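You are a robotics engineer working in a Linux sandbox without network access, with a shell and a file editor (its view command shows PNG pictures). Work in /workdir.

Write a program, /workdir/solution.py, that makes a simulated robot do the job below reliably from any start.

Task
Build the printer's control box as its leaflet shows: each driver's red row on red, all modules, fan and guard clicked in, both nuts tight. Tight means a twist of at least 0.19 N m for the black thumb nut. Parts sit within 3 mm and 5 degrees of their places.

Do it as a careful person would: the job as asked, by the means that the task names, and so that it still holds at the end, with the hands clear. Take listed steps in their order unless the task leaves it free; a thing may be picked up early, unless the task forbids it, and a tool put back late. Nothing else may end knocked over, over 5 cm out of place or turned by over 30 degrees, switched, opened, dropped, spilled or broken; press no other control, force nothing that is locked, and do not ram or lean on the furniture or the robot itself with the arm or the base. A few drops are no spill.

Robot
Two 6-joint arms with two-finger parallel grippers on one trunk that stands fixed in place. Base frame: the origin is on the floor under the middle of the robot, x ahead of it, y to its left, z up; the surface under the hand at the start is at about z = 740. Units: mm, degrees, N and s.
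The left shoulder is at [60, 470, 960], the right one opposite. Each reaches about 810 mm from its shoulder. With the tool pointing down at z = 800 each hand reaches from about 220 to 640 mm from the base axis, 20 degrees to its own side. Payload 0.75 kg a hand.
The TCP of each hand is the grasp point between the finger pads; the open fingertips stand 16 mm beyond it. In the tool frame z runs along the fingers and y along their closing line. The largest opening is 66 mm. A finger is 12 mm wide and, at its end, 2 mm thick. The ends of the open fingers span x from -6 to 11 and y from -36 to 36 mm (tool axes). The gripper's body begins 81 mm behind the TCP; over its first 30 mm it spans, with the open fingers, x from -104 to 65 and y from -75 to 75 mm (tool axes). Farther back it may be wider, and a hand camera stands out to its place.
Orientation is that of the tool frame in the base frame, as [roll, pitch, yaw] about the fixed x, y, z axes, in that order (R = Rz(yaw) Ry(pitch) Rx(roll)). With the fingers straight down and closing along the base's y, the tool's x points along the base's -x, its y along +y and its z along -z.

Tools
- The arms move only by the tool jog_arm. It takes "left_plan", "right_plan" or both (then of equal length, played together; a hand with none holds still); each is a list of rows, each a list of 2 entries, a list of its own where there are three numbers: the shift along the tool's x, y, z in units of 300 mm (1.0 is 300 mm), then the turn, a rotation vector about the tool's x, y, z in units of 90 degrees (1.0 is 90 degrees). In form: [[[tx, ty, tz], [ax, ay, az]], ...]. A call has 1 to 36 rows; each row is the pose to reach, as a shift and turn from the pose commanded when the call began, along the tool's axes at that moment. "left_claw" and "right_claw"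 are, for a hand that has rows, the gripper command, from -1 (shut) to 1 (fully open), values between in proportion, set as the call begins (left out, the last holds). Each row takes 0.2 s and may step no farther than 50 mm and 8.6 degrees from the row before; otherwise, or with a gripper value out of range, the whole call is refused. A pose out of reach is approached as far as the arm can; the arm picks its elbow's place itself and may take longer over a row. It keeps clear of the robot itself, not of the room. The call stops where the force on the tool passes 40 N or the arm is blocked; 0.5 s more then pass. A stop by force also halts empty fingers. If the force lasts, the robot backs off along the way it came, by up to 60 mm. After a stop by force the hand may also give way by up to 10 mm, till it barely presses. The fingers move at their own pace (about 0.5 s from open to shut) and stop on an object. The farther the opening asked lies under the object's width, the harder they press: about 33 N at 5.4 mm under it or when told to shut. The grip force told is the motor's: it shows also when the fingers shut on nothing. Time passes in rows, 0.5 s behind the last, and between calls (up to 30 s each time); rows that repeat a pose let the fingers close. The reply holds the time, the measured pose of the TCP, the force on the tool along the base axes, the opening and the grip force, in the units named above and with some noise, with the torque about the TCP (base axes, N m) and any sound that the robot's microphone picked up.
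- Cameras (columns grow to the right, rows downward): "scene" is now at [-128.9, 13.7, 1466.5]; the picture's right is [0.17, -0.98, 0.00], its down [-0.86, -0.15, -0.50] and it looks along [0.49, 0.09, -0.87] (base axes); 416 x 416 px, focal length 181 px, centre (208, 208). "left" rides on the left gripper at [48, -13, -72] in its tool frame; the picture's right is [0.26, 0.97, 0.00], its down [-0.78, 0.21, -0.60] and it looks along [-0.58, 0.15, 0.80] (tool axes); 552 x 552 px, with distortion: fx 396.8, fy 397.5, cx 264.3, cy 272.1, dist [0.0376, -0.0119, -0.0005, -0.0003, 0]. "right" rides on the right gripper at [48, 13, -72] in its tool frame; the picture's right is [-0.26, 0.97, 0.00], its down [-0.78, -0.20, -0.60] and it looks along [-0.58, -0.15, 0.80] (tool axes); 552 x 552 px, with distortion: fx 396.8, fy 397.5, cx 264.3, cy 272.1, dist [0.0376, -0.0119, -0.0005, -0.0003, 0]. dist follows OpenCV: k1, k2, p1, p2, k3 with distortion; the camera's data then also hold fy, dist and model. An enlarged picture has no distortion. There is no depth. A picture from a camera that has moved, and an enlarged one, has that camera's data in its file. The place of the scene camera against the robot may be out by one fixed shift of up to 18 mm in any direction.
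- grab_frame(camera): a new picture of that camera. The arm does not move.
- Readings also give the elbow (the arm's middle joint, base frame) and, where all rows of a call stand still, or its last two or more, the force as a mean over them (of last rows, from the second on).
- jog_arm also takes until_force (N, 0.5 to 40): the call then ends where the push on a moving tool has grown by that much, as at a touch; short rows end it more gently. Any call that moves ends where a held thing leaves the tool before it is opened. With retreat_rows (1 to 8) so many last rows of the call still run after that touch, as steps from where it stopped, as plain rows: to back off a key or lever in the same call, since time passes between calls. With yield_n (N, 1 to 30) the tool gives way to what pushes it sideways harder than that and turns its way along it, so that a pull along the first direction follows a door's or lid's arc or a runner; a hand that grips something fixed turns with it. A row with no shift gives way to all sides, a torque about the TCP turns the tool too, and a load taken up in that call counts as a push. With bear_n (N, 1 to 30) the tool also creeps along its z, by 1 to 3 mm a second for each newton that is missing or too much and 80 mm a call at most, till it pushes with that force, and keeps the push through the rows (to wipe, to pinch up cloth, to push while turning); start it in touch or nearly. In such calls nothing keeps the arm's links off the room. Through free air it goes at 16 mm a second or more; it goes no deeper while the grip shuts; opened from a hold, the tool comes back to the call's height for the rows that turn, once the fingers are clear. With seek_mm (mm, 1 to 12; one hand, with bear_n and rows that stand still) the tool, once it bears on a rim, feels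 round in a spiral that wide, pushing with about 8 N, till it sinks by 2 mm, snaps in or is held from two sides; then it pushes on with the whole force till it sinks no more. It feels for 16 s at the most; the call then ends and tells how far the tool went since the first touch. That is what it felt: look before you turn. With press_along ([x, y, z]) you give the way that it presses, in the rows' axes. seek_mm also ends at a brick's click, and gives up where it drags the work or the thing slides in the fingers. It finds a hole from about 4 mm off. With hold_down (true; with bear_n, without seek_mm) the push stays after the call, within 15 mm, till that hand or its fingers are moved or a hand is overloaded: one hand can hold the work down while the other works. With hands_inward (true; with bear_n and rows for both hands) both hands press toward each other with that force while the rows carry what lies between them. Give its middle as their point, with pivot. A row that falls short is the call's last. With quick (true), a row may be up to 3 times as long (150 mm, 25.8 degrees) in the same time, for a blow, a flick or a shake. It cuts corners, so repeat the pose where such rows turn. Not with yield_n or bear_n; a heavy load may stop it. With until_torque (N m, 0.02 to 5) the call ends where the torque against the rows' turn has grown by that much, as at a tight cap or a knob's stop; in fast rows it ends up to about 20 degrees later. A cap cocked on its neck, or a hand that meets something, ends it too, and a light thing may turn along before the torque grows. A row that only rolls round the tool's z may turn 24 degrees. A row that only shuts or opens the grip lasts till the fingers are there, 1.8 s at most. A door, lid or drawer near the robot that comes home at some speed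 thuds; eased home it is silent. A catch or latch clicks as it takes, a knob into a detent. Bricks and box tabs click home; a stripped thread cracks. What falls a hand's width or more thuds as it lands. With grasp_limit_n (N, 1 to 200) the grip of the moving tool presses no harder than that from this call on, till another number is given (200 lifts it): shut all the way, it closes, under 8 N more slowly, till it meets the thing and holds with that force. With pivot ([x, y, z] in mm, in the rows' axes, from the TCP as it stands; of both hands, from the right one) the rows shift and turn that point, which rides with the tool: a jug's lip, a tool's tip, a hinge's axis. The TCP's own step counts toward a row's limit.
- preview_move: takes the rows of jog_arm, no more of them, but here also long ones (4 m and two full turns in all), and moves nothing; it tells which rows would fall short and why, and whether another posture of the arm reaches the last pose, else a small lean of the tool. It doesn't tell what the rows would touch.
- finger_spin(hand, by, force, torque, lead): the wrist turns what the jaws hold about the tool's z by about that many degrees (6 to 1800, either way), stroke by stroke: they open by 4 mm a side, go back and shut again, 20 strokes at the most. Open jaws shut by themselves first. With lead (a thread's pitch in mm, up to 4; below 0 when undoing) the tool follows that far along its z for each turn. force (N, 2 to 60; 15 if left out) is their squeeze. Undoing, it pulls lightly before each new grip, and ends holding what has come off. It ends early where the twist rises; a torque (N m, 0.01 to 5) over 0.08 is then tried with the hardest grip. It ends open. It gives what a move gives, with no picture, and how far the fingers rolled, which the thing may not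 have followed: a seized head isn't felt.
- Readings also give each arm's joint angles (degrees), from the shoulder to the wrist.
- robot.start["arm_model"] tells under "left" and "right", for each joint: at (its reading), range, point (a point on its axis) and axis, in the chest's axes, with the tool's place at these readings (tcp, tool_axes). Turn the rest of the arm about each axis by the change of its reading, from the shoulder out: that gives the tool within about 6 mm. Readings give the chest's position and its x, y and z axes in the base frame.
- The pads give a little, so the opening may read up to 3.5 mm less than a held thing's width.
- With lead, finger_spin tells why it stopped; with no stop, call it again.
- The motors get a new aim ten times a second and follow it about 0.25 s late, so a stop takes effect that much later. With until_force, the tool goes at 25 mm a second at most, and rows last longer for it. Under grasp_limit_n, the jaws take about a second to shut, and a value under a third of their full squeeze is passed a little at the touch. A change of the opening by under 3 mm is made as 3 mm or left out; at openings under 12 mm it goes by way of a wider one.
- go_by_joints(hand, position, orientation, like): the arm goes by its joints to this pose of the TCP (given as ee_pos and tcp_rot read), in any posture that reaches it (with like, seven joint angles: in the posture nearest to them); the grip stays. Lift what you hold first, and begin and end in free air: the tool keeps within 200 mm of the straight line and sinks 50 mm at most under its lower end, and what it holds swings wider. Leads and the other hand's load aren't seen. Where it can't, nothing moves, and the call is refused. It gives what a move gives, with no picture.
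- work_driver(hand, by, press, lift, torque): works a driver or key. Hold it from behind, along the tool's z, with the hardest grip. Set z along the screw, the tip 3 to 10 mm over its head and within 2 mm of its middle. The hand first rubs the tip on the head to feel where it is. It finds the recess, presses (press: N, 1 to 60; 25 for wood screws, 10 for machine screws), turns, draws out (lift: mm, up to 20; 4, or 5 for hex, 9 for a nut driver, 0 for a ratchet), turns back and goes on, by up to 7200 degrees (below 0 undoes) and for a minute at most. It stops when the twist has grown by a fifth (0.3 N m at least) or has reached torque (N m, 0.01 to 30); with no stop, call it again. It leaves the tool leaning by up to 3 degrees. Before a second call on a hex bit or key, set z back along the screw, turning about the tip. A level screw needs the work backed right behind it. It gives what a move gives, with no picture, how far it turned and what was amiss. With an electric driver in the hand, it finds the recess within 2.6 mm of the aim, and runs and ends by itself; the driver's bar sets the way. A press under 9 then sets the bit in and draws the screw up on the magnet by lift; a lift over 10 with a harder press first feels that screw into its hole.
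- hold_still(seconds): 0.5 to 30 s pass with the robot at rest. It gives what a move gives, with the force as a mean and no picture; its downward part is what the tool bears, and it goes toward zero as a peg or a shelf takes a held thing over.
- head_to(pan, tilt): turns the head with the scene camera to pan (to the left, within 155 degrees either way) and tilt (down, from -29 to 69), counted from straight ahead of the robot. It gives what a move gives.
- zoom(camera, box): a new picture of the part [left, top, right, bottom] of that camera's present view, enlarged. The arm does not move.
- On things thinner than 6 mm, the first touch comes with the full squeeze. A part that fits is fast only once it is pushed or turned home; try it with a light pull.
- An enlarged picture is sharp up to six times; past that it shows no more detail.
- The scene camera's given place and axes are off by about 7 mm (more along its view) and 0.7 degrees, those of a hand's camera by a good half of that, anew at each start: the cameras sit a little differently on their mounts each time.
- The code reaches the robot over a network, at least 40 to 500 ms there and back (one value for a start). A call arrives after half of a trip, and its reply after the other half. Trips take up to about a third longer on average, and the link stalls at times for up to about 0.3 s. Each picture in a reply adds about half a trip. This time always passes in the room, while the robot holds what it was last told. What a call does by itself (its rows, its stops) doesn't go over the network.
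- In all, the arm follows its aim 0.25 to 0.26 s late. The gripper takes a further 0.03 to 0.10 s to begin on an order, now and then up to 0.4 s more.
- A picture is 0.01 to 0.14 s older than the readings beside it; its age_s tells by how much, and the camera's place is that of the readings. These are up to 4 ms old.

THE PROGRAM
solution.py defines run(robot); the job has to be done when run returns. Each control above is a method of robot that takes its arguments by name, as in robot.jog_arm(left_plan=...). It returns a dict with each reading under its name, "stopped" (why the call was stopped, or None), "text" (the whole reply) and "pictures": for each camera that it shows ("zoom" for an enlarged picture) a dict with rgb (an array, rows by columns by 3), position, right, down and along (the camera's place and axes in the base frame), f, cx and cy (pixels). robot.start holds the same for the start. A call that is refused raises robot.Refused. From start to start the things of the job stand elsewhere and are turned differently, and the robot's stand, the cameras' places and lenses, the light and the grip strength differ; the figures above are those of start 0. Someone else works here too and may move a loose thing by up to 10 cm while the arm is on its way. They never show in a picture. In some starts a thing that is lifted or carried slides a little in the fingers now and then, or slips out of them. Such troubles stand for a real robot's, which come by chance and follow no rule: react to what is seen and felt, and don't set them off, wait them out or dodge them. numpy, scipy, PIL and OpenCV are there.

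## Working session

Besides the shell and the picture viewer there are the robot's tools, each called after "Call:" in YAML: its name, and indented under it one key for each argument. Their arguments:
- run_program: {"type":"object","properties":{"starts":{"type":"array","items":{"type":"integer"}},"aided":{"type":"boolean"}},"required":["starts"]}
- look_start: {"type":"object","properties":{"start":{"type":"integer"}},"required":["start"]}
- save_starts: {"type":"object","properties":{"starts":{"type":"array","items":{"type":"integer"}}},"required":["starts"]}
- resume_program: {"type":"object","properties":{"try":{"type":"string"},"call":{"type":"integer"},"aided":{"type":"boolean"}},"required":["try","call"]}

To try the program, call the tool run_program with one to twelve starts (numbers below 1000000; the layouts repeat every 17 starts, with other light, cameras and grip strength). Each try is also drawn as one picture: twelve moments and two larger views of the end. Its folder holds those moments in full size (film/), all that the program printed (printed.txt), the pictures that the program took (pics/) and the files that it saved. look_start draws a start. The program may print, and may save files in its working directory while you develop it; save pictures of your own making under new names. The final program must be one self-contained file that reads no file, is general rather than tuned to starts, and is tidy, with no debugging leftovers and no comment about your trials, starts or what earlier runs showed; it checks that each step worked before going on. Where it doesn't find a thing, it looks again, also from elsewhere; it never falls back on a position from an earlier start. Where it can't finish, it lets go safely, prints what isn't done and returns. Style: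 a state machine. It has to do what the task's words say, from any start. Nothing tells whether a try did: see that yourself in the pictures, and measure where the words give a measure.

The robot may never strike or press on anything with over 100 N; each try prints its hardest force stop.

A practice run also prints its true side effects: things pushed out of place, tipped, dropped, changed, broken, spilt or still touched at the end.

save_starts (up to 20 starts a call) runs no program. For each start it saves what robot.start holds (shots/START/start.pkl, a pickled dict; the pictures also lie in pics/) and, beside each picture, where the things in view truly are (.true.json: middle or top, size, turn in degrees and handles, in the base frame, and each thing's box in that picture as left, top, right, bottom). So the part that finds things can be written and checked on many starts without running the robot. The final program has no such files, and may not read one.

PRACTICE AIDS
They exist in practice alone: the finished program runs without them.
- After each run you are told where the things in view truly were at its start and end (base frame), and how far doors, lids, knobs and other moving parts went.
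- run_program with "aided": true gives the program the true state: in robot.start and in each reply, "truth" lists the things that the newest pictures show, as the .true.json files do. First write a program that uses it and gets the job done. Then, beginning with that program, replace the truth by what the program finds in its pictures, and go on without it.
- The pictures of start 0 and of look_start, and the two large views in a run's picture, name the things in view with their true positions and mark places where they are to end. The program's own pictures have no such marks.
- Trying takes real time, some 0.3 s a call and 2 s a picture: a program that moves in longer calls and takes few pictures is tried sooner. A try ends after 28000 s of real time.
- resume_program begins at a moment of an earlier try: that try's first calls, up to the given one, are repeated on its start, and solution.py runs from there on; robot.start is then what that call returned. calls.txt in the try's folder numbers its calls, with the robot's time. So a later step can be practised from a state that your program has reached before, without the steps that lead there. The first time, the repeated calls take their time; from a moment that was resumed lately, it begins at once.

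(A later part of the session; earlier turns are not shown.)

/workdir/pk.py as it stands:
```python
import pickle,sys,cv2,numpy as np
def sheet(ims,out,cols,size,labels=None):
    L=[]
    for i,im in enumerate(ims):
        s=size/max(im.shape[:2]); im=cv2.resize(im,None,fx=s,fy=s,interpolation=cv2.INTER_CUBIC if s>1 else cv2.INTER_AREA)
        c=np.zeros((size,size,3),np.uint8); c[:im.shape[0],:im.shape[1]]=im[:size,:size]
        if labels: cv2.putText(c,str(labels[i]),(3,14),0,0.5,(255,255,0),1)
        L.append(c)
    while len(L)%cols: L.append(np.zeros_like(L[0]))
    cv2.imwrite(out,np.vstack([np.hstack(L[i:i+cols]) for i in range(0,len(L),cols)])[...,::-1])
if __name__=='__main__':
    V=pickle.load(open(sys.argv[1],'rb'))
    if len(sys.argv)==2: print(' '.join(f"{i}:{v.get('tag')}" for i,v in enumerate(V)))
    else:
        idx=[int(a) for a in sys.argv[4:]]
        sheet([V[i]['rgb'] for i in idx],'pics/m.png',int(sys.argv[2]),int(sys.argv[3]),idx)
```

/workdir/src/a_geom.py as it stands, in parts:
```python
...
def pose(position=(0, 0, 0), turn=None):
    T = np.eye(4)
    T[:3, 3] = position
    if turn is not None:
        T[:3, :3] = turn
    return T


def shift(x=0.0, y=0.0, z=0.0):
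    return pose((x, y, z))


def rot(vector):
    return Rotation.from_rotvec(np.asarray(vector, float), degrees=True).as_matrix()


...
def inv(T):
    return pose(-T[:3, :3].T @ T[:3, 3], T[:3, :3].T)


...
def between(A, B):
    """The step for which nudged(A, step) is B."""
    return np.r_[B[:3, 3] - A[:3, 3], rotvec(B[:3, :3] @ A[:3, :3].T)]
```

```bash
cd /workdir && cat src/c_models.py src/d_vision.py src/e_fingers.py dev.py
```

```text
# ---------------------------------------------------------------- the parts

WOOD, GREY, WHITE, STEEL = (160, 125, 88), (165, 160, 152), (220, 216, 208), (175, 178, 188)
RED, GREEN, BLUE, YELLOW = (200, 40, 42), (65, 160, 75), (35, 75, 165), (220, 170, 25)
ORANGE, PURPLE, TEAL, GOLD = (222, 115, 42), (105, 62, 160), (45, 125, 120), (205, 145, 35)
BLACK, HOLE, BRASS, LACQUER = (45, 45, 48), (30, 25, 20), (215, 175, 70), (65, 125, 90)

STUD_X, STUD_TOP = 80.0, 70.0
PLATE_TOP, BOARD_TOP, BOARD_THICKNESS = 4.0, 16.0, 1.6
HOOD_ROOF, COLLAR_TOP = 56.0, 64.0
HOLDER_TOP, STRIP_TOP = 8.0, 6.0
SLEEVE_LENGTH, NUT_HEIGHT, FAN_HEIGHT, GUARD_HEIGHT = 40.0, 14.0, 20.0, 9.6


def plate_shape():
    shape = Shape().box(0, 0, 204, 148, 0, PLATE_TOP, STEEL)
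    for x in (-STUD_X, STUD_X):
        for y, width in ((-53.1, 7.2), (0, 12.5), (53.1, 7.2)):
            shape.disc(x, y, width, PLATE_TOP, BOARD_TOP - BOARD_THICKNESS, BRASS)
        shape.disc(x, 0, 5.6, BOARD_TOP - BOARD_THICKNESS, STUD_TOP - 1, (100, 98, 95))
        shape.disc(x, 0, 4.1, STUD_TOP - 1, STUD_TOP, WHITE)
    return shape


def hood_shape():
    shape = Shape().box(0, 0, 200, 144, 0, HOOD_ROOF, ORANGE).frame(0, 0, 45.4, 45.4, 2.3, HOOD_ROOF, COLLAR_TOP, ORANGE)
    for x, width in ((-STUD_X, 7.3), (0, 31.7), (STUD_X, 7.3)):
        shape.disc(x, 0, width, HOOD_ROOF, HOOD_ROOF + 0.02, HOLE)
    for k in range(-5, 6):
        shape.box(14 * k, -72, 2.7, 0.04, 17, 41, (60, 35, 15))
    return shape


def driver_shape():
    shape = Shape().box(0, 0, 17.5, 22.4, 2.47, 4.09, WHITE).box(0, 0, 11.96, 14.8, 4.09, 6.8, BLUE)
    for side, colour in ((-1, RED), (1, BLACK)):
        shape.box(6.4 * side, 0, 4.3, 22.35, 0, 2.47, colour).box(7.46 * side, 0, 2.58, 22.1, 4.09, 4.29, colour)
    for x in (-5.4, -1.8, 1.8, 5.4):
        shape.box(x, 0, 1.17, 14.8, 6.8, 15.85, BLUE)
    return shape


def sink_shape():
    shape = Shape().box(0, 0, 21.96, 21.9, 0, 3, GOLD)
    for x in np.linspace(-10.39, 10.39, 6):
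        shape.box(x, 0, 1.18, 21.9, 3, 14, GOLD)
    return shape


def terminal_shape():
    shape = Shape().box(0, 0, 20.74, 12.83, 0, 14.36, GREEN)
    for x in (-7.5, -2.5, 2.5, 7.5):
        shape.disc(x, 0.2, 3.58, 14.36, 14.38, STEEL).box(x, -6.415, 3.05, 0.04, 5.1, 9.17, HOLE)
    return shape


def fuse_shape(colour):
    return Shape().box(0, 0, 18.7, 4.65, 0, 10.93, colour).box(0, 0, 19.3, 5.9, 10.93, 12.43, colour)


def guard_shape():
    top, gap = GUARD_HEIGHT, (90, 75, 60)
    shape = Shape().box(0, 0, 45, 45, 0, top, WHITE).box(0, 0, 37, 37, top, top + 0.01, gap)
    for k, width in enumerate((34.5, 23.4, 12.3)):
        shape.disc(0, 0, width, top, top + 0.02 + 0.02 * k, WHITE).disc(0, 0, width - 4.4, top, top + 0.03 + 0.02 * k, gap)
    return shape.box(0, 0, 37, 2.2, top, top + 0.09, WHITE).box(0, 0, 2.2, 37, top, top + 0.09, WHITE)


def fan_shape():
    top = FAN_HEIGHT
    return Shape().box(0, 0, 40, 40, 0, top, (50, 50, 54)).disc(0, 0, 37.5, top, top + 0.02, (20, 20, 20)).disc(0, 0, 16, top, top + 0.04, WHITE)


def sleeve_shape():
    return Shape().disc(0, 0, 13.5, 0, SLEEVE_LENGTH, TEAL).disc(0, 0, 6.7, SLEEVE_LENGTH, SLEEVE_LENGTH + 0.02, (15, 40, 38))


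def nut_shape():
    top = NUT_HEIGHT
    return Shape().disc(0, 0, 25.4, 0, top, BLACK).disc(0, 0, 9.9, top, top + 0.02, (150, 105, 40)).disc(0, 0, 6.8, top, top + 0.04, HOLE)


class Module:
    """A plug-in module.  Its origin lies where its body meets the socket's rim."""

    def __init__(self, name, shape, slot, place, socket, colour, rest):
        self.name, self.shape, self.socket, self.colour = name, shape, socket, colour
        self.in_holder = np.array([(slot % 4 - 1.5) * 40, (1 - slot // 4) * 46, rest])
        self.on_board = np.array([*place, socket[2]])


DRIVER = driver_shape()
MODULES = [Module(f'driver {k + 1}', DRIVER, slot, (29 * (k - 2), 42.1), (4.5, 22.6, 7.8), RED, 16.6)
           for k, slot in enumerate((0, 1, 2, 3, 7))] + [
    Module('radio module', Shape().box(0, 0, 24.46, 15.47, 0, 10.7, PURPLE).box(0, 0, 15.36, 11.7, 10.7, 10.72, WHITE),
           4, (-42, 0), (23.3, 11.3, 6.85), PURPLE, 15.33),
    Module('heat sink', sink_shape(), 5, (0, 0), (21.3, 21.3, 4.85), BLACK, 12.96),
    Module('heater relay', Shape().box(0, 0, 18.62, 15.06, 0, 14.2, ORANGE), 6, (42, 0), (19.3, 15.35, 6.9), ORANGE, 15.57),
    Module('terminal block 1', terminal_shape(), 8, (-62, -41.95), (22.95, 13.3, 7.85), GREEN, 15.82),
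    Module('terminal block 2', terminal_shape(), 9, (-30, -41.95), (22.95, 13.3, 7.85), GREEN, 15.82),
    Module('red fuse', fuse_shape(RED), 10, (30, -41.95), (19.9, 6.75, 8.85), RED, 16.98),
    Module('yellow fuse', fuse_shape(YELLOW), 11, (61, -41.95), (19.9, 6.75, 8.85), YELLOW, 16.98)]


def board_shape(fitted=()):
    """The main board; its origin lies in the middle of its upper face."""
    shape = Shape().box(0, 0, 180, 124, -BOARD_THICKNESS, 0, LACQUER).disc(1, -41.95, 15.9, 0, 22.1, BLACK).disc(1, -41.95, 12.1, 22.1, 22.12, WHITE)
    for x in (-79.2, 79.2):
        shape.disc(x, 0, 12, 0, 0.02, (215, 200, 130)).disc(x, 0, 6.6, 0, 0.04, HOLE)
    for module in MODULES:
        (x, y, top), (width, depth, _) = module.on_board, module.socket
        if module.shape is DRIVER:
            shape.frame(x - 6.4, y, width, depth, 1.45, 0, top, RED).frame(x + 6.4, y, width, depth, 1.45, 0, top, BLACK)
        else:
            shape.frame(x, y, width, depth, 2.3, 0, top, module.colour)
        if module in fitted:
            shape.add(module.shape, module.on_board)
    return shape


def holder_shape(holds=MODULES):
    shape = Shape().box(0, 0, 166.7, 131.2, 0, HOLDER_TOP, GREY)
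    for module in MODULES:
        x, y, top = module.in_holder
        for offset in (-6.4, 6.4) if module.shape is DRIVER else (0,):
            shape.box(x + offset, y, module.socket[0] + 0.7, module.socket[1] + 0.7, HOLDER_TOP, top, GREY)
        if module in holds:
            shape.add(module.shape, module.in_holder)
    return shape


def strip_shape(holds=(-1, 1)):
    shape = Shape().box(0, 0, 92.7, 33, 0, STRIP_TOP, GREY)
    for side in holds:
        shape.add(sleeve_shape(), (26 * side, 0, STRIP_TOP))
    return shape


# ---------------------------------------------------------------- fitting models to pictures

TONES = np.array([[0.33, 0.33, 0.33], [0.7, -0.7, 0.0], [-0.35, -0.35, 0.7]], 'f4').T


class Picture:
    """A picture without distortion, from a camera at the pose `at`."""

    def __init__(self, data, at):
        self.f, self.centre, self.at = data['f'], np.array([data['cx'], data['cy']]) - 0.5, at
        self.rgb = data['rgb']
        self.size = self.rgb.shape[0]
        self.tones = self.rgb.astype('f4') @ TONES
        self.clear = np.ones(self.rgb.shape[:2], np.uint8)

    def project(self, T, points):
        X = apply(inv(self.at) @ T, points)
        return X[:, :2] / np.maximum(X[:, 2:], 1.0) * self.f + self.centre

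    def rays(self, pixels):
        return np.c_[(pixels - self.centre) / self.f, np.ones(len(pixels))] @ self.at[:3, :3].T

    def shows(self, pixels, margin=3):
        inside = ((pixels > margin) & (pixels < self.size - 1 - margin)).all(1)
        cell = np.clip(pixels, 0, self.size - 1).astype(int)
        return inside & (self.clear[cell[:, 1], cell[:, 0]] > 0)

    def trace(self, things, pixels):
        """Depth, colour and index of the thing (a shape with its pose) that each pixel should show."""
        rays = self.rays(pixels)
        depth, colour = np.full(len(rays), np.inf), np.tile(np.array(WOOD, float), (len(rays), 1))
        index = np.full(len(rays), -1)
        for k, (shape, T) in enumerate(things):
            d, c = shape.cast(apply(inv(T), self.at[:3, 3]), rays @ T[:3, :3])
            nearer = d < depth
            depth[nearer], colour[nearer], index[nearer] = d[nearer], c[nearer], k
        return depth, colour, index

    def motion(self, T, points):
        """How the points' pixels move with a step of T (see nudged): an N x 2 x 6 array."""
        arm = points @ T[:3, :3].T
        X = (arm + T[:3, 3] - self.at[:3, 3]) @ self.at[:3, :3]
        lens = np.zeros((len(X), 2, 3))
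        lens[:, 0, 0] = lens[:, 1, 1] = 1
        lens[:, :, 2] = -X[:, :2] / X[:, 2:]
        lens = lens @ self.at[:3, :3].T * (self.f / X[:, 2])[:, None, None]
        return np.concatenate([lens, np.cross(arm[:, None], lens) * np.pi / 180], axis=2)

    def outline(self, shape, T):
        """The box (left, top, right, bottom) that holds the shape's image."""
        S = np.array(shape.solids)
        low, high = (S[:, :3] - S[:, 3:6]).min(0), (S[:, :3] + S[:, 3:6]).max(0)
        corners = np.where(np.indices((2, 2, 2)).reshape(3, -1).T, high, low)
        pixels = self.project(T, corners)
        return np.r_[pixels.min(0), pixels.max(0)]


def relief(tones, clear, width):
    """Local contrast, levelled so that no bright spot outweighs the rest."""
    weight = clear.astype('f4')[..., None]
    tones = tones * weight

    def mean(sigma):
        return cv2.GaussianBlur(tones, (0, 0), sigma) / (cv2.GaussianBlur(weight, (0, 0), sigma)[..., None] + 1e-3)

    detail = (mean(0.8) - mean(width)) * weight
    return detail / np.sqrt((detail ** 2).sum(2, keepdims=True) + 12.0 ** 2)


def shrunk(pic, factor):
    size = pic.size // factor
    crop = slice(0, size * factor)
    tones = cv2.resize(pic.tones[crop, crop], (size, size), interpolation=cv2.INTER_AREA)
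    clear = cv2.resize(pic.clear[crop, crop] * 255, (size, size), interpolation=cv2.INTER_AREA) > 250
    return tones, clear


def sketch(pic, things, factor, width, beyond=0):
    """The relief that the first thing should give in the shrunk picture, with its corner and 3-D points."""
    shape, T = things[0]
    size = pic.size // factor
    box = (pic.outline(shape, T) / factor + (-6, -6, 7, 7)).astype(int)
    left, top, right, bottom = np.clip(box, -beyond, size + beyond)
    if right - left < 14 or bottom - top < 14:
        return None
    rows, columns = np.mgrid[top:bottom, left:right]
    pixels = (np.c_[columns.ravel(), rows.ravel()] + 0.5) * factor - 0.5
    depth, colour, index = pic.trace(things, pixels)
    own = (index == 0).reshape(rows.shape)
    if own.sum() < 30:
        return None
    points = apply(inv(T), pic.at[:3, 3] + pic.rays(pixels) * np.where(index == 0, depth, 0)[:, None])
    near = cv2.dilate(own.astype(np.uint8), np.ones((9, 9), np.uint8))
    tones = colour.astype('f4').reshape(*rows.shape, 3) @ TONES
    return relief(tones, np.ones_like(own), width) * near[..., None], np.array([left, top]), points.reshape(*rows.shape, 3), own


def solve_points(pic, T, points, pixels, prior, noise):
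    """The pose near the prior (pose, spreads) that lays the points on the pixels."""
    for scale in (6, 3, 1.5, 1, 1):
        miss = pixels - pic.project(T, points)
        weight = 1 / (1 + (miss ** 2).sum(1) / (scale * noise) ** 2) / noise ** 2
        J = pic.motion(T, points)
        stiffness = np.diag(1 / np.asarray(prior[1], float) ** 2)
        T = nudged(T, np.linalg.solve(np.einsum('nki,n,nkj->ij', J, weight, J) + stiffness,
                                      np.einsum('nki,n,nk->i', J, weight, miss) + stiffness @ between(T, prior[0])))
    return T


def slide_match(pic, things, spread, reach, turns=(0,), sizes=(1,)):
    """Slide the first thing's sketch over the picture, by up to reach pixels.  Gives its pose and the likeness."""
    shape, T = things[0]
    box = pic.outline(shape, T)
    factor = int(np.clip(round(max(box[2:] - box[:2]) / 100), 1, 4))
    steps = int(min(reach, pic.size) / factor) + 1
    drawn = sketch(pic, things, factor, 4.0, min(steps, 40))
    if drawn is None:
        return T, 0.0
    pattern, corner, points, own = drawn
    seen = relief(*shrunk(pic, factor), 4.0)
    pad = steps + 41
    seen = cv2.copyMakeBorder(seen, pad, pad, pad, pad, cv2.BORDER_CONSTANT)
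    height, width = own.shape
    left, top = corner + pad - steps
    window = seen[top:top + height + 2 * steps, left:left + width + 2 * steps]
    best = (-1.0, None)
    for turn in turns:
        for size in sizes:
            warp = cv2.getRotationMatrix2D((width / 2, height / 2), turn, size)
            warped = cv2.warpAffine(pattern, warp, (width, height))
            _, score, _, where = cv2.minMaxLoc(cv2.matchTemplate(window, warped, cv2.TM_CCORR))
            score /= np.sqrt((warped ** 2).sum() * (pattern ** 2).sum()) + 1e-6
            if score > best[0]:
                warp[:, 2] += corner + where - steps
                best = (score, warp)
    rows, columns = np.nonzero(own)
    some = np.linspace(0, len(rows) - 1, 40).astype(int)
    pixels = (np.c_[columns[some], rows[some], np.ones(40)] @ best[1].T + 0.5) * factor - 0.5
    chosen = points[rows[some], columns[some]]
    start = nudged(T, np.r_[np.diff(pic.rays(np.array([pic.project(T, chosen).mean(0), pixels.mean(0)])), axis=0)[0]
                            * (inv(pic.at) @ T)[2, 3], 0, 0, 0])
    return solve_points(pic, start, chosen, pixels, (T, spread), 4.0 * factor), best[0]


def patch_match(pic, things, prior, factor, steps=5):
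    """Refine the first thing's pose by sliding small patches of its sketch."""
    T = things[0][1]
    drawn = sketch(pic, things, factor, 3.0)
    if drawn is None:
        return T
    pattern, corner, points, own = drawn
    seen = cv2.copyMakeBorder(relief(*shrunk(pic, factor), 3.0), steps, steps, steps, steps, cv2.BORDER_CONSTANT)
    half = 10
    marks, pixels = [], []
    strength = cv2.cornerMinEigenVal(np.abs(pattern).sum(2) + pattern[..., 0] + pattern[..., 1], 9) * own
    for _ in range(60):
        _, peak, _, (column, row) = cv2.minMaxLoc(strength)
        if peak < 1e-3:
            break
        cv2.circle(strength, (column, row), 8, 0, -1)
        top, left = max(row - half, 0), max(column - half, 0)
        patch = pattern[top:row + half + 1, left:column + half + 1]
        y, x = top + corner[1], left + corner[0]
        window = seen[y:y + patch.shape[0] + 2 * steps, x:x + patch.shape[1] + 2 * steps]
        _, score, _, where = cv2.minMaxLoc(cv2.matchTemplate(window, patch, cv2.TM_CCORR_NORMED))
        if score > 0.45:
            marks.append(points[row, column])
            pixels.append((corner + (column, row) + where - steps + 0.5) * factor - 0.5)
    if len(marks) < 4:
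        return T
    return solve_points(pic, T, np.array(marks), np.array(pixels), prior, 0.8 * factor)


def visible_edges(pic, things, spacing):
    """The first thing's visible edge points, their normals in the picture, and the change of tone across them."""
    shape, T = things[0]
    points, ways = shape.edge_points(apply(inv(T), pic.at[:3, 3]), spacing / pic.f)
    pixels = pic.project(T, points)
    keep = np.nonzero(pic.shows(pixels))[0]
    depth = pic.trace(things, pixels[keep])[0]
    keep = keep[depth > apply(inv(pic.at) @ T, points[keep])[:, 2] - 0.15]
    across = unit(pic.project(T, points[keep] + 0.1 * ways[keep]) - pixels[keep])[:, ::-1] * (1, -1)
    colour = pic.trace(things, np.vstack([pixels[keep] + 1.2 * across, pixels[keep] - 1.2 * across]))[1]
    change = (colour[:len(keep)] - colour[len(keep):]) @ TONES
    marked = np.linalg.norm(change, axis=1) > 12
    return points[keep[marked]], across[marked], unit(change[marked]), keep[marked]


def edge_profiles(pic, pixels, across, change, reach):
    """Along each normal, the peaks of the expected change of tone: their offsets and strengths (0 to 1)."""
    offsets = np.arange(-reach - 1.0, reach + 1.01, 0.5)
    line = pixels[:, None] + offsets[:, None] * across[:, None]
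    tones = 0
    for side in (-1.5, 0, 1.5):
        where = (line + side * across[:, None, ::-1] * (1, -1)).astype('f4')
        tones = tones + cv2.remap(pic.tones, where, None, cv2.INTER_CUBIC, borderMode=cv2.BORDER_REPLICATE) / 3
    slope = (tones[:, 3:] - tones[:, :-3]) / 1.5
    rise = np.einsum('nkc,nc->nk', slope, change)
    size = np.linalg.norm(slope, axis=2) + 1e-6
    value = np.maximum(rise, 0) * np.sqrt(np.clip(rise / size, 0, 1))
    before, here, after = value[:, :-2], value[:, 1:-1], value[:, 2:]
    peak = (here > before) & (here >= after)
    where = offsets[1:-4] + 0.75 + 0.25 * (after - before) / np.maximum(2 * here - before - after, 1e-6) * peak
    return where, peak * here ** 2 / (here ** 2 + 5.0 ** 2)


def nearest_peaks(where, strength, expected, width):
    pick = np.argmax(strength * np.exp(-0.5 * ((where - expected[:, None]) / width) ** 2), axis=1)
    rows = np.arange(len(pick))
    miss = where[rows, pick] - expected
    return miss, strength[rows, pick] / (1 + (miss / width) ** 2) ** 2


def edge_fit(pics, things, prior, reaches=(6, 3)):
    """Fit the first thing's edges.  Gives its pose, the share of edges found and the pose's stiffness."""
    shape, T = things[0]
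    base = np.diag(1 / np.asarray(prior[1], float) ** 2)
    stiffness, share = base, 0.0
    for reach in reaches:
        rows = []
        for pic in pics:
            box = np.clip(pic.outline(shape, T), 0, pic.size)
            spacing = np.clip(max(box[2:] - box[:2]) / 50, 3, 8)
            points, across, change, _ = visible_edges(pic, [(shape, T)] + list(things[1:]), spacing)
            if len(points):
                rows.append((np.einsum('nk,nki->ni', across, pic.motion(T, points)),
                             *edge_profiles(pic, pic.project(T, points), across, change, reach)))
        if sum(len(row[0]) for row in rows) < 12:
            return T, 0.0, base
        J, where, strength = (np.vstack(part) for part in zip(*rows))
        step, trust = np.zeros(6), min(1.0, 150 / len(J))
        for width in np.geomspace(0.6 * reach, 0.8, 6):
            miss, weight = nearest_peaks(where, strength, J @ step, width)
            stiffness = J.T @ (J * weight[:, None]) * trust + base
            step += np.linalg.solve(stiffness, J.T @ (weight * miss) * trust + base @ (between(T, prior[0]) - step))
        miss, weight = nearest_peaks(where, strength, J @ step, 1.5)
        T, share = nudged(T, step), weight.mean()
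    return T, share, stiffness


# ---------------------------------------------------------------- the fingers as their own camera sees them

MOUNTS = {'left': pose((48.2, -12.7, -73.9), rot((-31.16, -23.98, 72.44))),
          'right': pose((48.2, 13.3, -73.9), rot((-25.69, -33.37, 100.8)))}
TIP_X, TIP_Z = 2.1, 16.0
# Corners of a finger in the tool frame, with y counted outward from its pad.
TIP_FRONT, TIP_BACK, TIP_OUTER = (7.03, -0.06, 16), (-2.85, 0, 16.4), (7.03, 2.44, 16)
SHANK_OUTER, SHANK_BACK = (15.17, 19.65, -24), (-17.21, 3.95, -24)
BLADE = np.array([TIP_FRONT, TIP_BACK, TIP_OUTER, (-2.85, 2.5, 16.4), (17, 4.5, -33), (17, 23.5, -33), (-28, 6.5, -54), (-28, 25, -54)])
KNUCKLE = np.array([(x, y, z) for x, z in ((17, -33), (29, -41), (35, -52), (34, -61), (-28, -54)) for y in (4.5 - (z + 33) / 12, 28)])


def finger(points, side, gap):
    return np.asarray(points, float) * (1, side, 1) + (0, side * gap / 2, 0)


def hide_fingers(pic, tool, gap):
    hidden = np.zeros_like(pic.clear)
    for side in (-1, 1):
        for piece in (BLADE, KNUCKLE):
            pixels = np.clip(pic.project(tool, finger(piece, side, gap)), -20000, 20000)
            cv2.fillConvexPoly(hidden, cv2.convexHull(pixels.astype(np.int32)), 1)
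    width = 2 * int(2 + pic.f / 300) + 1
    pic.clear = 1 - cv2.dilate(hidden, np.ones((width, width), np.uint8))


def finger_edges(gap):
    """Points on the fingers' outlines, the outlines' directions, and the way into the finger."""
    points, ways, inward = [], [], []
    for side in (-1, 1):
        for a, b, count, way_in in ((TIP_FRONT, TIP_BACK, 8, (0, 1, -1)), (TIP_BACK, SHANK_BACK, 16, (1, 1, 0)),
                                    (TIP_OUTER, SHANK_OUTER, 16, (-1, -1, 0))):
            a, b = finger([a, b], side, gap)
            points += list(a + (b - a) * np.linspace(0.1, 0.9, count)[:, None])
            ways += [unit(b - a)] * count
            inward += [np.multiply(way_in, (1, side, 1))] * count
    return np.array(points), np.array(ways), np.array(inward)


def fit_mount(shots, nominal):
    """The camera's pose on the tool, from (picture data, opening) pairs; and the share of edges found."""
    pics = [(Picture(data, nominal), gap) for data, gap in shots]
    base = np.diag(1 / np.array([4, 4, 4, 0.4, 0.4, 0.4]) ** 2)
    brighter = unit((1, 0.1, -0.15))
    to_camera = nominal[:3, 3]
    frame = start = pose(to_camera)
    for reach in (40, 24, 12, 5, 3):
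        rows = []
        for pic, gap in pics:
            points, ways, inward = finger_edges(gap)
            points = points - to_camera
            pixels = pic.project(frame, points)
            across = unit(pic.project(frame, points + 0.1 * ways) - pixels)[:, ::-1] * (1, -1)
            across *= -np.sign(((pic.project(frame, points + 0.1 * inward) - pixels) * across).sum(1))[:, None]
            where, strength = edge_profiles(pic, pixels, across, np.tile(brighter, (len(pixels), 1)), reach)
            inner = cv2.remap(pic.tones[..., 0], (pixels[:, None] + (where[..., None] - 3) * across[:, None]).astype('f4'), None, cv2.INTER_LINEAR)
            rows.append((np.einsum('nk,nki->ni', across, pic.motion(frame, points)), where,
                         strength * pic.shows(pixels)[:, None] / (1 + (inner / 70) ** 4)))
        J, where, strength = (np.vstack(part) for part in zip(*rows))
        step = np.zeros(6)
        for width in np.geomspace(0.7 * reach, 1.0, 10):
            miss, weight = nearest_peaks(where, strength, J @ step, width)
            step += np.linalg.solve(J.T @ (J * weight[:, None]) + base, J.T @ (weight * miss) + base @ (between(frame, start) - step))
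        frame = nudged(frame, step)
    return start @ inv(frame) @ nominal, nearest_peaks(where, strength, J @ step, 1.5)[1].mean()
import pickle,glob,time,sys
for _f in sorted(glob.glob('/workdir/src/*.py')): exec(compile(open(_f).read(),_f,'exec'))
from pk import sheet
np.set_printoptions(precision=2,suppress=True,linewidth=170)
def rd(r,h): return pose(r[h+'_ee_pos'],Rotation.from_euler('xyz',r[h+'_tcp_rot'],degrees=True).as_matrix())
def overlay(pic,things,scale=1,spacing=3,im=None,col=(0,255,255)):
    if im is None:
        im=pic.rgb.copy(); im[pic.clear==0]//=2; im[pic.clear==0,2]+=60
        im=cv2.resize(im,None,fx=scale,fy=scale,interpolation=cv2.INTER_CUBIC)
    P=visible_edges(pic,things,spacing)[0]
    for u in (pic.project(things[0][1],P)+.5)*scale-.5: im[int(round(u[1])),int(round(u[0]))]=col
    return im
```

```bash
cd /workdir && cat x1.py k1.py && cat par.json | head -c 3000 && ls runs runs/009_start4 start0 start0/pics
```

```text
import pickle
DOWN=np.diag([-1.,1,-1])
def tool(yaw,tilt=0): return rot((0,0,yaw))@rot((0,-tilt,0))@DOWN
def rd(r,h): return pose(r[h+'_ee_pos'],Rotation.from_euler('xyz',r[h+'_tcp_rot'],degrees=True).as_matrix())
def run(robot):
    rng=np.random.default_rng(0); out=[]; cmd={}
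    def jog(h,T,rest=2,**k):
        d=inv(cmd[h])@T; v=rotvec(d); n=int(max(norm(d[:3,3])/30,norm(v)/5.5))+1
        rows=[[list(d[:3,3]*s/300),list(v*s/90)] for s in list(np.arange(1,n+1)/n)+[1]*rest]
        r=robot.jog_arm(**{h+'_plan':rows[:36]},**k); cmd[h]=T; return r
    def shot(h,r,tag,box=(0,0,552,552)):
        p=robot.zoom(camera=h,box=list(box))['pictures']['zoom']; p.update(tag=tag,hand=h,cmd=cmd[h],read={k:v for k,v in r.items() if k not in('pictures','text','truth')}); out.append(p)
    tr={t['name']:t for t in robot.start['truth']}
    for h,s in(('left',1),('right',-1)):
        robot.go_by_joints(hand=h,position=[220,520*s,1080],orientation=[180,0,180]); cmd[h]=pose((220,520*s,1080),DOWN)
    for h,s in(('left',1),('right',-1)):
        for c in(.3,-.3,1):
            shot(h,jog(h,cmd[h],4,**{h+'_claw':c}),'own')
        for name in (('main board','steel base plate') if s>0 else ('heat sink','steel base plate')):
            P=np.array(tr[name]['centre']); k=0
            while k<(16 if name[0]!='s' else 7):
                yaw=rng.uniform(-100,40) if s>0 else rng.uniform(-40,100); R=tool(yaw,rng.uniform(-15,30))
                T=pose(P+rng.normal(0,20,3)-R@(np.array([48,-13*s,-72])+rng.uniform(190,330)*np.array([-.58,.15*s,.8])),R)
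                w=T[:3,3]-200*R[:,2]
                if norm(w-(60,470*s,960))>590 or T[2,3]<850 or norm((w-(60,470*s,960))[:2])<200: continue
                shot(h,jog(h,T),name); k+=1
        P=np.array(tr['main board' if s>0 else 'heat sink']['centre'])
        T=pose(P+(-40,0,70),tool(0)); jog(h,T)
        for ax in range(3):
            for d in [1]*6+[-1]*8:
                T=nudged(T,np.eye(6)[ax]*d); r=jog(h,T,1); shot(h,r,'step')
        jog(h,pose((220,520*s,1080),DOWN))
    pickle.dump(out,open('views.pkl','wb')); pickle.dump((robot.start['arm_model'],tr),open('model.pkl','wb'))
exec(open('dev.py').read())
for run in sys.argv[1:]:
    V=pickle.load(open(run+'/views.pkl','rb')); AM,tr=pickle.load(open(run+'/model.pkl','rb')); out=[];ims=[]
    def tp(n,z,off=(0,0,0)): t=tr[n]; return flat(*t['centre'][:2],z,t['yaw'])@shift(*off)
    O={'main board':(board_shape(),tp('main board',755.6)),'steel base plate':(plate_shape(),tp('steel base plate',740)),'heat sink':(holder_shape(),tp('heat sink',740,(20,0,0)))}
    for h in('left','right'):
        own=[p for p in V if p['hand']==h and p['tag']=='own']
        M,sh=fit_mount([(p,g) for p,g in zip(own,(42.9,23.1,66))],MOUNTS[h]); print(h,between(MOUNTS[h],M),sh,[p['read'][h+'_finger_gap'] for p in own])
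        for p,g in zip(own[:2],(42.9,23.1)):
            pic=Picture(p,M);hide_fingers(pic,np.eye(4),g);im=pic.rgb.copy();im[pic.clear==0,2]+=60;ims.append(im)
        for p in V:
            if p['hand']!=h or p['tag']=='own': continue
            n=p['tag'] if p['tag']!='step' else ('main board' if h=='left' else 'heat sink')
            Tt=rd(p['read'],h); pic=Picture(p,Tt@M); hide_fingers(pic,Tt,66); S,T0=O[n]; sp=(30,30,30,4,4,4)
            T,s=slide_match(pic,[(S,T0)],sp,70,(-6,-3,0,3,6),(.94,1,1.06))
            T=patch_match(pic,[(S,T)],(T0,sp),2 if p['tag']!='step' else 3); T=patch_match(pic,[(S,T)],(T0,sp),2)
            T,sh,H=edge_fit([pic],[(S,T)],(T0,sp))
            out.append(dict(h=h,n=n,tag=p['tag'],read=Tt,cmd=p['cmd'],q=np.array(p['read'][h+'_joint angles']),rel=inv(Tt)@T,T0=T0,sh=sh,H=H,F=p['read'][h+'_force']))
            if sh<.45: print(n,s,sh)
    pickle.dump((out,AM),open(run+'/kin.pkl','wb'))
sheet(ims,'pics/m.png',4,350)
{"b_t": 1.6178657466234345, "b_hx": 79.3597080033549, "b_hole": 6.406518256779031, "b_ring": 12.052784818474969, "b_dp": 29.070394527225424, "b_dy": 42.17955143060252, "b_do": 6.41672627537375, "b_dw": 4.521508120799897, "b_dl": 22.647924152618785, "b_dh": 7.75581783681697, "b_dwall": 1.4685323943589996, "b_rx": -42.123198610320806, "b_rw": 23.33835111078234, "b_rd": 11.324844281359672, "b_rh": 6.847747111694814, "b_wall": 2.3113927368243825, "b_sw": 21.329691610255157, "b_sh": 4.858880273172971, "b_ox": 42.10157898763905, "b_ow": 19.373944429202943, "b_od": 15.381085112145291, "b_oh": 6.90814279992976, "b_my": 0.07185180821476453, "b_fy": -42.01560968201827, "b_t1": -62.15971375118726, "b_t2": -30.08524064602143, "b_tw": 22.979922752256098, "b_td": 13.333361103316074, "b_th": 7.862818347036863, "b_cx": 0.9920983680370726, "b_cd":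 15.945692320769497, "b_ch": 22.155357953774452, "b_ct": 12.096882124359942, "b_f1": 30.074866770525524, "b_f2": 61.11871339094006, "b_fw": 19.96144362682765, "b_fd": 6.76075290012981, "b_fh": 8.857009793846192, "h_w": 166.66035489888995, "h_d": 131.21494414221087, "h_t": 8, "h_px": 40, "h_py": 46.011635161124765, "h_dh": 16.608697631935602, "h_rh": 15.333297928739448, "h_sh": 12.963567719921324, "h_oh": 15.57197454819593, "h_th": 15.816106249213682, "h_fh": 16.98113253210165, "h_dw": 5.3708261375011315, "h_dl": 23.42322508426564, "h_e": 0.6155612596442124, "d_rw": 4.293866251057376, "d_rl": 22.348387165282357, "d_rh": 2.4734380558280873, "d_pw": 17.48432908133966, "d_pl": 22.38892345612354, "d_pt": 1.6222659526399232, "d_sx": 7.461302070341407, "d_sw": 2.584428496249755, "d_sl": 22.094013229091797, "d_hw": 11.958650981875119, "d_hl": 14.798023966308415, "d_hb": 2.7141477695952356, "d_top": 15.845169148679044, "d_ft": 1.171172767543938, "r_w": 24.45856143732446, "r_d": 15.465463792126448, "r_top": 10.704816462960531, "r_lw": 15.356244180721895, "r_ld": 11.69233860629235, "s_w": 21.956716560151463, "s_d": 21.877084978169357, "s_b": 2.989841095503432, "s_top": 14.009615126531303, "s_ft": 1.1784571158119288, "o_w": 18.624790602023005, "o_d": 15.060761579093962, "o_top": 14.197426549791428, "t_w": 20.743985735701116, "t_d": 12.832302649654324, "t_top": 14.35949395974094, "t_p": 5.0046193324146975, "t_s": 3.579324904726953, "t_hz": 5.092997400937246, "t_hw": 3.0486028639060585, "t_hh": 4.080534644610791, "t_sy": 0.21736347076575008, "f_w": 18.690166719950742, "f_d": 4.649305869867404, "f_b": 10.925374725540019, "f_cw": 19.286480593318394, "f_cd": 5.90844740674292, "f_top": 12.427203074669732, "p_x": 80.55436463251684, "k_x": 79.9834506315036, "p_t": 4.756855079174095, "p_sx":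 80.47719820151865, "p_sy": 53.45113723588786, "p_sd": 7.219340506348562, "p_sh": 15.531599550482024, "p_nd": 12.566470972769768, "p_rd": 5.587948251001292, "p_top": 70, "p_tip": 4.113597295170003, "k_h": 56.214265123250506, "k_cw": 45.440347935809335, "k_wall": 2.3424178367208293, "k_top": 64, "k_hd": 7.284654975395693, "k_big": 31.70886319090125, "k_vp"runs:
002_start1
003_start0
004_start0
005_start0
006_start0
006_start1
006_start2
006_start3
006_start4
006_start5
006_start6
006_start7
006_start8
007_start10
007_start11
007_start12
007_start13
007_start14
007_start15
007_start16
007_start9
008_start4
009_start4
009_start5

runs/009_start4:
calls.txt
film
film.png
kin.pkl
model.pkl
pics
printed.txt
solution.py
views.pkl

start0:
pics

start0/pics:
000_left.json
000_left.png
000_right.json
000_right.png
000_scene.json
000_scene.png
```

View /workdir/start0/pics/000_scene.png

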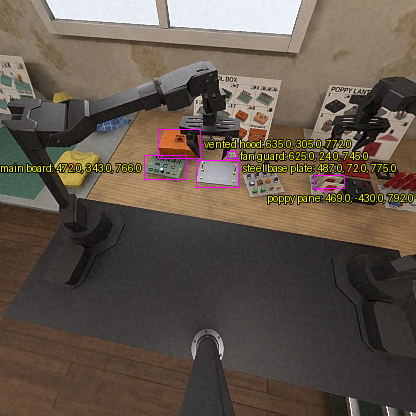

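```bash
cd /workdir && cat > k2.py <<'EOF'
exec(open('dev.py').read())
from scipy.optimize import least_squares
import pprint
D,AM=pickle.load(open(sys.argv[1]+'/kin.pkl','rb'))
pprint.pprint(AM['left'],width=200)
def FK(h,q):
    A=AM[h]; T=np.eye(4)
    js=A['joints']
    for j,a in zip(js,q):
        p=np.array(j['point']); R=rot(np.array(j['axis'])*(a-j['at']))
        T=T@pose(p-R@p,R)
    return shift(0,0,960)@T@pose(A['tcp'],np.array(A['tool_axes']).T)
for h in('left','right'):
    for d in [d for d in D if d['h']==h][:8]:
        print(d['q'],between(d['read'],FK(h,d['q'])),between(d['cmd'],d['read']))
EOF
python k2.py runs/009_start4
```

```text
{'at': [61.09, 22.96, 0.0, 53.73, 0.08, 104.09, 61.16],
 'axis': [[0.0, 0.0, -1.0], [0.8754, 0.4834, 0.0], [0.0, 0.0, 0.0], [0.8754, 0.4834, 0.0], [-0.4704, 0.8519, -0.2302], [0.8756, 0.4831, -0.0013], [0.0078, -0.0113, 0.9999]],
 'point': [[60.0, 470.0, -48.1], [60.0, 470.0, 0.0], [60.0, 470.0, 0.0], [143.1, 319.5, 253.0], [237.2, 149.2, 299.0], [284.2, 64.0, 322.0], [283.4, 65.2, 217.3]],
 'range': [[-175.0, 175.0], [-104.0, 70.0], [0.0, 0.0], [2.0, 178.0], [-175.0, 175.0], [-105.0, 126.0], [-175.0, 175.0]],
 'slides': [False, False, False, False, False, False, False],
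 'tcp': [282.7, 66.2, 122.3],
 'tool_axes': [[-1.0, -0.0018, 0.0069], [-0.0017, 0.9999, 0.0113], [-0.007, 0.0113, -0.9999]]}Traceback (most recent call last):
  File "/workdir/k2.py", line 15, in <module>
    print(d['q'],between(d['read'],FK(h,d['q'])),between(d['cmd'],d['read']))
                                   ~~^^^^^^^^^^
  File "/workdir/k2.py", line 8, in FK
    js=A['joints']
       ~^^^^^^^^^^
KeyError: 'joints'
```

```bash
cd /workdir && cat > k2.py <<'EOF'
exec(open('dev.py').read())
from scipy.optimize import least_squares
def FK(AM,h,q):
    A=AM[h]; T=np.eye(4)
    for p,ax,at,a in zip(A['point'],A['axis'],A['at'],q):
        p=np.array(p); R=rot(np.array(ax)*(a-at))
        T=T@pose(p-R@p,R)
    return shift(0,0,960)@T@pose(A['tcp'],Rotation.from_matrix(np.array(A['tool_axes']).T).as_matrix())
if __name__=='__main__':
  D,AM=pickle.load(open(sys.argv[1]+'/kin.pkl','rb'))
  for h in('left','right'):
    for d in [d for d in D if d['h']==h and d['tag']!='step']:
        print(d['q'],between(d['read'],FK(AM,h,d['q'])),between(d['cmd'],d['read']),between(d['read'],d['T0']@inv(d['rel'])),round(d['sh'],2))
EOF
python k2.py runs/009_start4
```

```text
[ 35.   -5.2   0.  119.6   1.2  69.2  23.8] [-0.11  0.21  0.16 -0.04  0.    0.13] [-4.8   3.69 -3.29  0.65  0.73 -0.  ] [ 4.05  8.62 -0.33  3.88  1.49 -1.99] 0.74
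[ 33.9  11.7   0.  105.1  11.   72.3  49.5] [-0.18 -0.13  0.34  0.01 -0.02 -0.07] [-2.92  1.92 -4.64  0.69  0.37 -0.22] [ 3.08  7.19 -0.42  3.79  1.67 -2.44] 0.77
[  8.5  -6.9   0.  132.8   3.7  53.2 -51.9] [-0.05 -0.19 -0.01 -0.02 -0.02 -0.03] [-2.6  -1.02 -7.06  0.32  1.61 -0.13] [-0.8   4.12 -1.45  2.61  2.76 -2.49] 0.71
[ 40.6  -6.2   0.  129.1  -1.3  55.5  27.3] [ 0.47 -0.22  0.45 -0.08 -0.04  0.02] [-3.9   2.8  -3.33  0.38  0.28 -0.14] [ 3.62  9.13 -1.93  4.03  0.73 -2.27] 0.7
[ 34.1   1.2   0.  125.7  -1.5  51.9  31.1] [ 0.05 -0.   -0.24  0.01  0.01  0.03] [-5.39  1.93 -1.92  0.45  0.77 -0.27] [ 2.3   7.96 -0.99  3.76  1.33 -2.35] 0.73
[ 33.9  -4.9   0.  121.    0.   65.9  17.2] [-0.22 -0.02  0.03  0.01  0.06  0.06] [ -3.52   2.69 -12.15   1.15   1.75   0.09] [ 4.01  8.45 -0.63  3.93  1.57 -1.99] 0.75
[ 24.4   2.9   0.  111.4  -1.9  72.1 -18.3] [-0.41 -0.13 -0.13  0.08  0.04 -0.06] [-3.27  1.19 -4.41  0.01  0.59  0.11] [ 2.8   8.13  0.94  3.47  2.18 -1.91] 0.77
[ -14.    -2.     0.   138.4   37.8   48.  -113.2] [ 0.26  0.43  0.18 -0.03 -0.03  0.03] [ 0.23  0.12 -0.1   0.29 -0.28 -0.15] [-3.53 -6.3  -1.73  0.1   2.44 -3.95] 0.69
[ 48.5  -1.7   0.  124.9  -7.7  53.4  58.8] [-0.04  0.42 -0.46  0.14  0.03  0.01] [-2.76  3.83 -4.01  0.47  0.23 -0.12] [ 5.54  9.29 -1.5   4.18  0.07 -2.07] 0.72
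[ -16.4   12.5    0.   112.7   23.3   67.2 -125.6] [-0.07 -0.01  0.13 -0.01 -0.01  0.04] [-4.26 -2.43 -2.46  0.13  0.44  0.14] [-3.07 -2.11  1.05  0.93  3.13 -3.23] 0.7
[ 73.2   8.9   0.  115.6 -24.8  61.5 110.9] [ 0.04 -0.35  0.29 -0.11 -0.   -0.01] [-1.54  3.69 -3.02  0.5   0.24  0.13] [11.95  7.8   2.37  4.   -1.89 -1.48] 0.68
[ 10.1  -5.7   0.  132.1   9.9  49.  -59.1] [-0.33 -0.43 -0.02 -0.03  0.02 -0.11] [-4.6   1.17 -2.86 -0.    0.55 -0.14] [-1.29  3.38 -2.84  2.42  2.78 -2.84] 0.71
[ 29.6   8.5   0.  108.4   3.7  77.   14.2] [-0.09  0.09  0.16  0.02  0.08  0.05] [-2.07  3.2  -4.13  0.3   0.42 -0.16] [ 3.56  7.94  2.11  3.66  2.04 -2.18] 0.77
[26.6 16.7  0.  95.1 10.1 76.4 53.2] [-0.04 -0.27 -0.37  0.02  0.06  0.05] [-5.11  1.14 -4.19  0.7   0.95 -0.51] [ 1.66  5.42 -0.43  3.65  2.01 -2.19] 0.77
[ 47.3  18.2   0.  108.3 -12.3  52.8  90.1] [ 0.23 -0.07  0.39 -0.07 -0.05  0.05] [-0.8   0.67 -1.7  -0.23  0.33  0.15] [ 6.34  8.13 -0.12  4.27  0.25 -1.89] 0.72
[ 14.9   6.8   0.  118.4  -2.3  57.8 -66.7] [ 0.17  0.12  0.3  -0.02 -0.07  0.02] [ -6.05   1.87 -13.59   0.6    2.19  -0.25] [ 0.89  6.04  0.08  3.06  2.57 -2.2 ] 0.74
[ 42.4  25.6   0.   84.    1.   68.1 -17.5] [-0.15  0.27 -0.47  0.06  0.05  0.01] [-3.12  2.82 -6.12  0.74  0.67  0.11] [ 3.15  7.88 -0.88  4.69  1.43 -1.65] 0.67
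[58.3 15.2  0.  98.6 -7.8 59.4 39.1] [-0.24 -0.3   0.46 -0.01 -0.05 -0.05] [ -0.54   1.14 -18.44   2.09   1.43   0.09] [ 3.89  7.09 -2.6   4.67 -0.24 -1.17] 0.56
[ 31.4  27.8   0.   95.8  25.5  49.7 -78.1] [ 0.08  0.26  0.31 -0.01 -0.09  0.03] [-3.55  2.07 -5.15  0.67  0.7  -0.13] [-3.27  5.29 -6.79  3.57  1.55 -3.24] 0.45
[53.4 32.4  0.  72.2  1.  76.9 61.5] [-0.3  -0.35  0.01 -0.04  0.01 -0.1 ] [-0.92  3.7  -7.07  0.83  0.53 -0.12] [ 3.23  6.97 -2.98  4.48 -0.01 -1.52] 0.69
[ 39.2   2.8   0.  137.2  26.8  14.1 -37.2] [-0.34 -0.17  0.1   0.02  0.02 -0.06] [ -2.46   0.36 -10.13   1.04   1.38  -0.04] [-3.48  0.9  -8.61  2.89  2.22 -3.68] 0.48
[ 67.6  31.2   0.   91.9 -33.   48.5  81.1] [-0.02  0.13 -0.23  0.02 -0.    0.03] [-1.19  3.68 -6.95  0.88  0.63 -0.19] [ 8.79  6.52 -3.66  4.31 -1.92 -0.79] 0.55
[ 28.8   6.4   0.  116.4  14.9  50.9 -60.2] [-0.59  0.02 -0.42  0.05  0.05 -0.07] [ -4.55   3.27 -15.74   1.26   1.79  -0.07] [ 4.61 19.23 -9.65 -0.89  3.96 -4.19] 0.34
[ 17.1  17.2   0.   97.3  11.6  65.1 -84.8] [-0.32  0.27 -0.27  0.03  0.03 -0.  ] [-2.34 -3.93 -5.52 -0.33  0.95 -0.39] [-0.87 -0.75 -2.01 -2.88 -1.15  6.17] 0.75
[42.3 26.2  0.  84.2  4.  75.8 36.4] [ 0.33 -0.48 -0.21 -0.09 -0.   -0.07] [-1.89 -2.63 -4.61 -0.65  0.59  0.02] [ 0.41  0.82 -1.64 -2.26 -1.68  5.89] 0.66
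[ 35.5  25.3   0.   87.1 -10.2  76.4 -56.2] [-0.17  0.16 -0.39 -0.05 -0.02  0.08] [ -2.62   0.44 -17.53  -1.24   2.15  -0.23] [ 2.18  0.16  1.36 -2.67 -0.62  5.79] 0.69
[48.1 34.3  0.  65.5 -2.6 80.5 76.3] [-0.11  0.12  0.17  0.01  0.04  0.01] [-0.48 -4.13 -5.76 -0.67  0.67 -0.13] [ 0.19  2.57 -1.17 -2.78 -2.01  5.28] 0.64
[ 33.1  18.    0.   83.8  -7.6  85.8 -54.1] [-0.04  0.24 -0.5   0.01  0.04  0.07] [  0.67   3.76 -16.97  -1.18   1.81  -0.15] [ 1.21 -0.96  1.1  -2.75 -0.91  5.27] 0.7
[38.9 23.6  0.  83.7  0.9 81.4  9.1] [-0.09 -0.07 -0.26 -0.08  0.06  0.02] [-2.9  -4.79 -4.24 -0.9   0.59  0.05] [ 0.48 -0.13 -1.07 -2.23 -1.46  5.69] 0.66
[ 23.6   7.7   0.  117.9  12.2  49.2 -57.8] [ 0.41 -0.02  0.09  0.03 -0.03  0.04] [ -2.18  -0.32 -12.15  -0.86   1.78   0.  ] [-1.08  0.07 -3.06 -2.63 -1.51  6.74] 0.71
[39.8 29.6  0.  87.6  0.1 64.1 26.2] [-0.35 -0.06 -0.47 -0.11  0.04  0.11] [-2.87 -4.74 -6.5  -0.56  0.64 -0.05] [ 0.    1.4  -1.08 -2.55 -1.56  6.29] 0.6
[ 39.4  28.8   0.   83.4  -7.6  78.5 -41.2] [ 0.1   0.24  0.27  0.04  0.02 -0.03] [ -2.56  -3.08 -20.18  -1.48   1.96  -0.23] [ 2.13  0.13  0.32 -2.25 -0.87  5.74] 0.71
[39.1 31.8  0.  69.5  5.4 93.5 21.4] [-0.05 -0.36 -0.07 -0.04 -0.02 -0.06] [-2.43 -1.09 -6.07 -0.58  0.57  0.43] [-0.3   0.72 -1.65 -2.02 -1.45  5.23] 0.66
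[ 46.9  -5.9   0.  133.8  -8.9  36.1  22.8] [ 0.11  0.55  0.27  0.1  -0.01  0.02] [-1.67 -1.48 -8.76 -1.41  1.26 -0.1 ] [ 0.88  3.1  -0.43 -3.04 -2.21  6.62] 0.69
[ 43.2   6.1   0.  114.6  -1.6  55.9  17.1] [ 0.41  0.05  0.13  0.02 -0.09  0.02] [-3.57 -2.31 -3.77 -0.58  0.48  0.22] [ 1.41  1.26 -1.12 -2.49 -1.85  6.39] 0.67
[ 24.3   1.8   0.  133.3  23.   29.6 -50.1] [ 0.05 -0.14 -0.07  0.03  0.04 -0.03] [-2.58 -0.97 -8.53 -0.93  1.42  0.19] [-2.69  3.18 -3.67 -2.8  -1.95  7.01] 0.71
[ 33.1  16.1   0.  107.6   3.   52.9 -33.8] [ 0.12 -0.21  0.1   0.03  0.    0.01] [-2.69 -3.8  -4.27 -0.43  0.42 -0.31] [ 0.07  0.39 -2.22 -2.43 -1.54  6.61] 0.64
[ 35.3  23.3   0.   97.2   0.   60.4 -22.2] [ 0.12  0.11  0.03  0.03  0.03 -0.05] [-3.1  -2.72 -4.29 -0.31  0.55  0.04] [ 0.45 -0.2  -2.09 -2.22 -1.47  6.39] 0.65
[ 30.6  19.7   0.   90.5  -5.2  75.5 -60.2] [-0.28  0.12 -0.51  0.03  0.08 -0.05] [ -3.82  -0.5  -21.31  -1.17   2.44   0.1 ] [ 1.59 -0.38  0.65 -2.78 -0.76  5.74] 0.72
[ 54.9  28.7   0.   79.9   2.8  63.2 -16.9] [ 0.25  0.01 -0.01  0.03 -0.03  0.05] [-1.78 -4.58 -5.53 -1.31  0.67  0.14] [-0.88 -1.   -4.49 -2.23 -2.87  6.21] 0.61
[58.1 34.   0.  81.5  0.9 51.  -2.7] [-0.2  -0.1  -0.31 -0.04  0.02  0.05] [ 0.7  -0.88 -2.16 -0.31  0.4  -0.1 ] [-2.19  0.12 -4.71 -2.32 -2.98  6.49] 0.56
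[ 45.9  33.3   0.   88.9  17.3  43.5 -44.4] [-0.19  0.2   0.23 -0.02  0.03 -0.02] [ -5.63  -2.77 -24.5   -2.17   1.94   0.18] [-3.81  0.38 -6.99 -2.55 -3.16  6.67] 0.52
[ 40.8  40.5   0.   73.3  22.4  56.4 -67.9] [ 0.07  0.19 -0.34 -0.08  0.06  0.06] [-4.21 -2.26 -8.3  -0.72  0.37  0.12] [-1.96 -0.37 -6.83 -2.72 -2.8   6.48] 0.42
[62.  28.6  0.  87.1 -3.3 48.2  9.8] [ 0.19 -0.28 -0.45 -0.04 -0.    0.03] [ -1.36  -5.29 -24.49  -2.4    1.5   -0.13] [-2.41  0.54 -4.22 -2.33 -3.21  6.41] 0.58
[56.6 28.5  0.  76.4  0.9 68.8 -6.4] [-0.18  0.14 -0.    0.03  0.06 -0.03] [ -3.81  -1.93 -15.9   -1.73   1.01   0.11] [-0.41 -0.1  -1.73 -2.58 -2.45  5.82] 0.61
[64.3 37.5  0.  56.6 -3.5 81.5 36.6] [ 0.55 -0.1   0.02  0.03 -0.04 -0.05] [ 0.23 -3.54 -7.42 -0.56  0.63 -0.03] [-1.77  2.24 -0.95 -2.55 -2.67  5.12] 0.65
```

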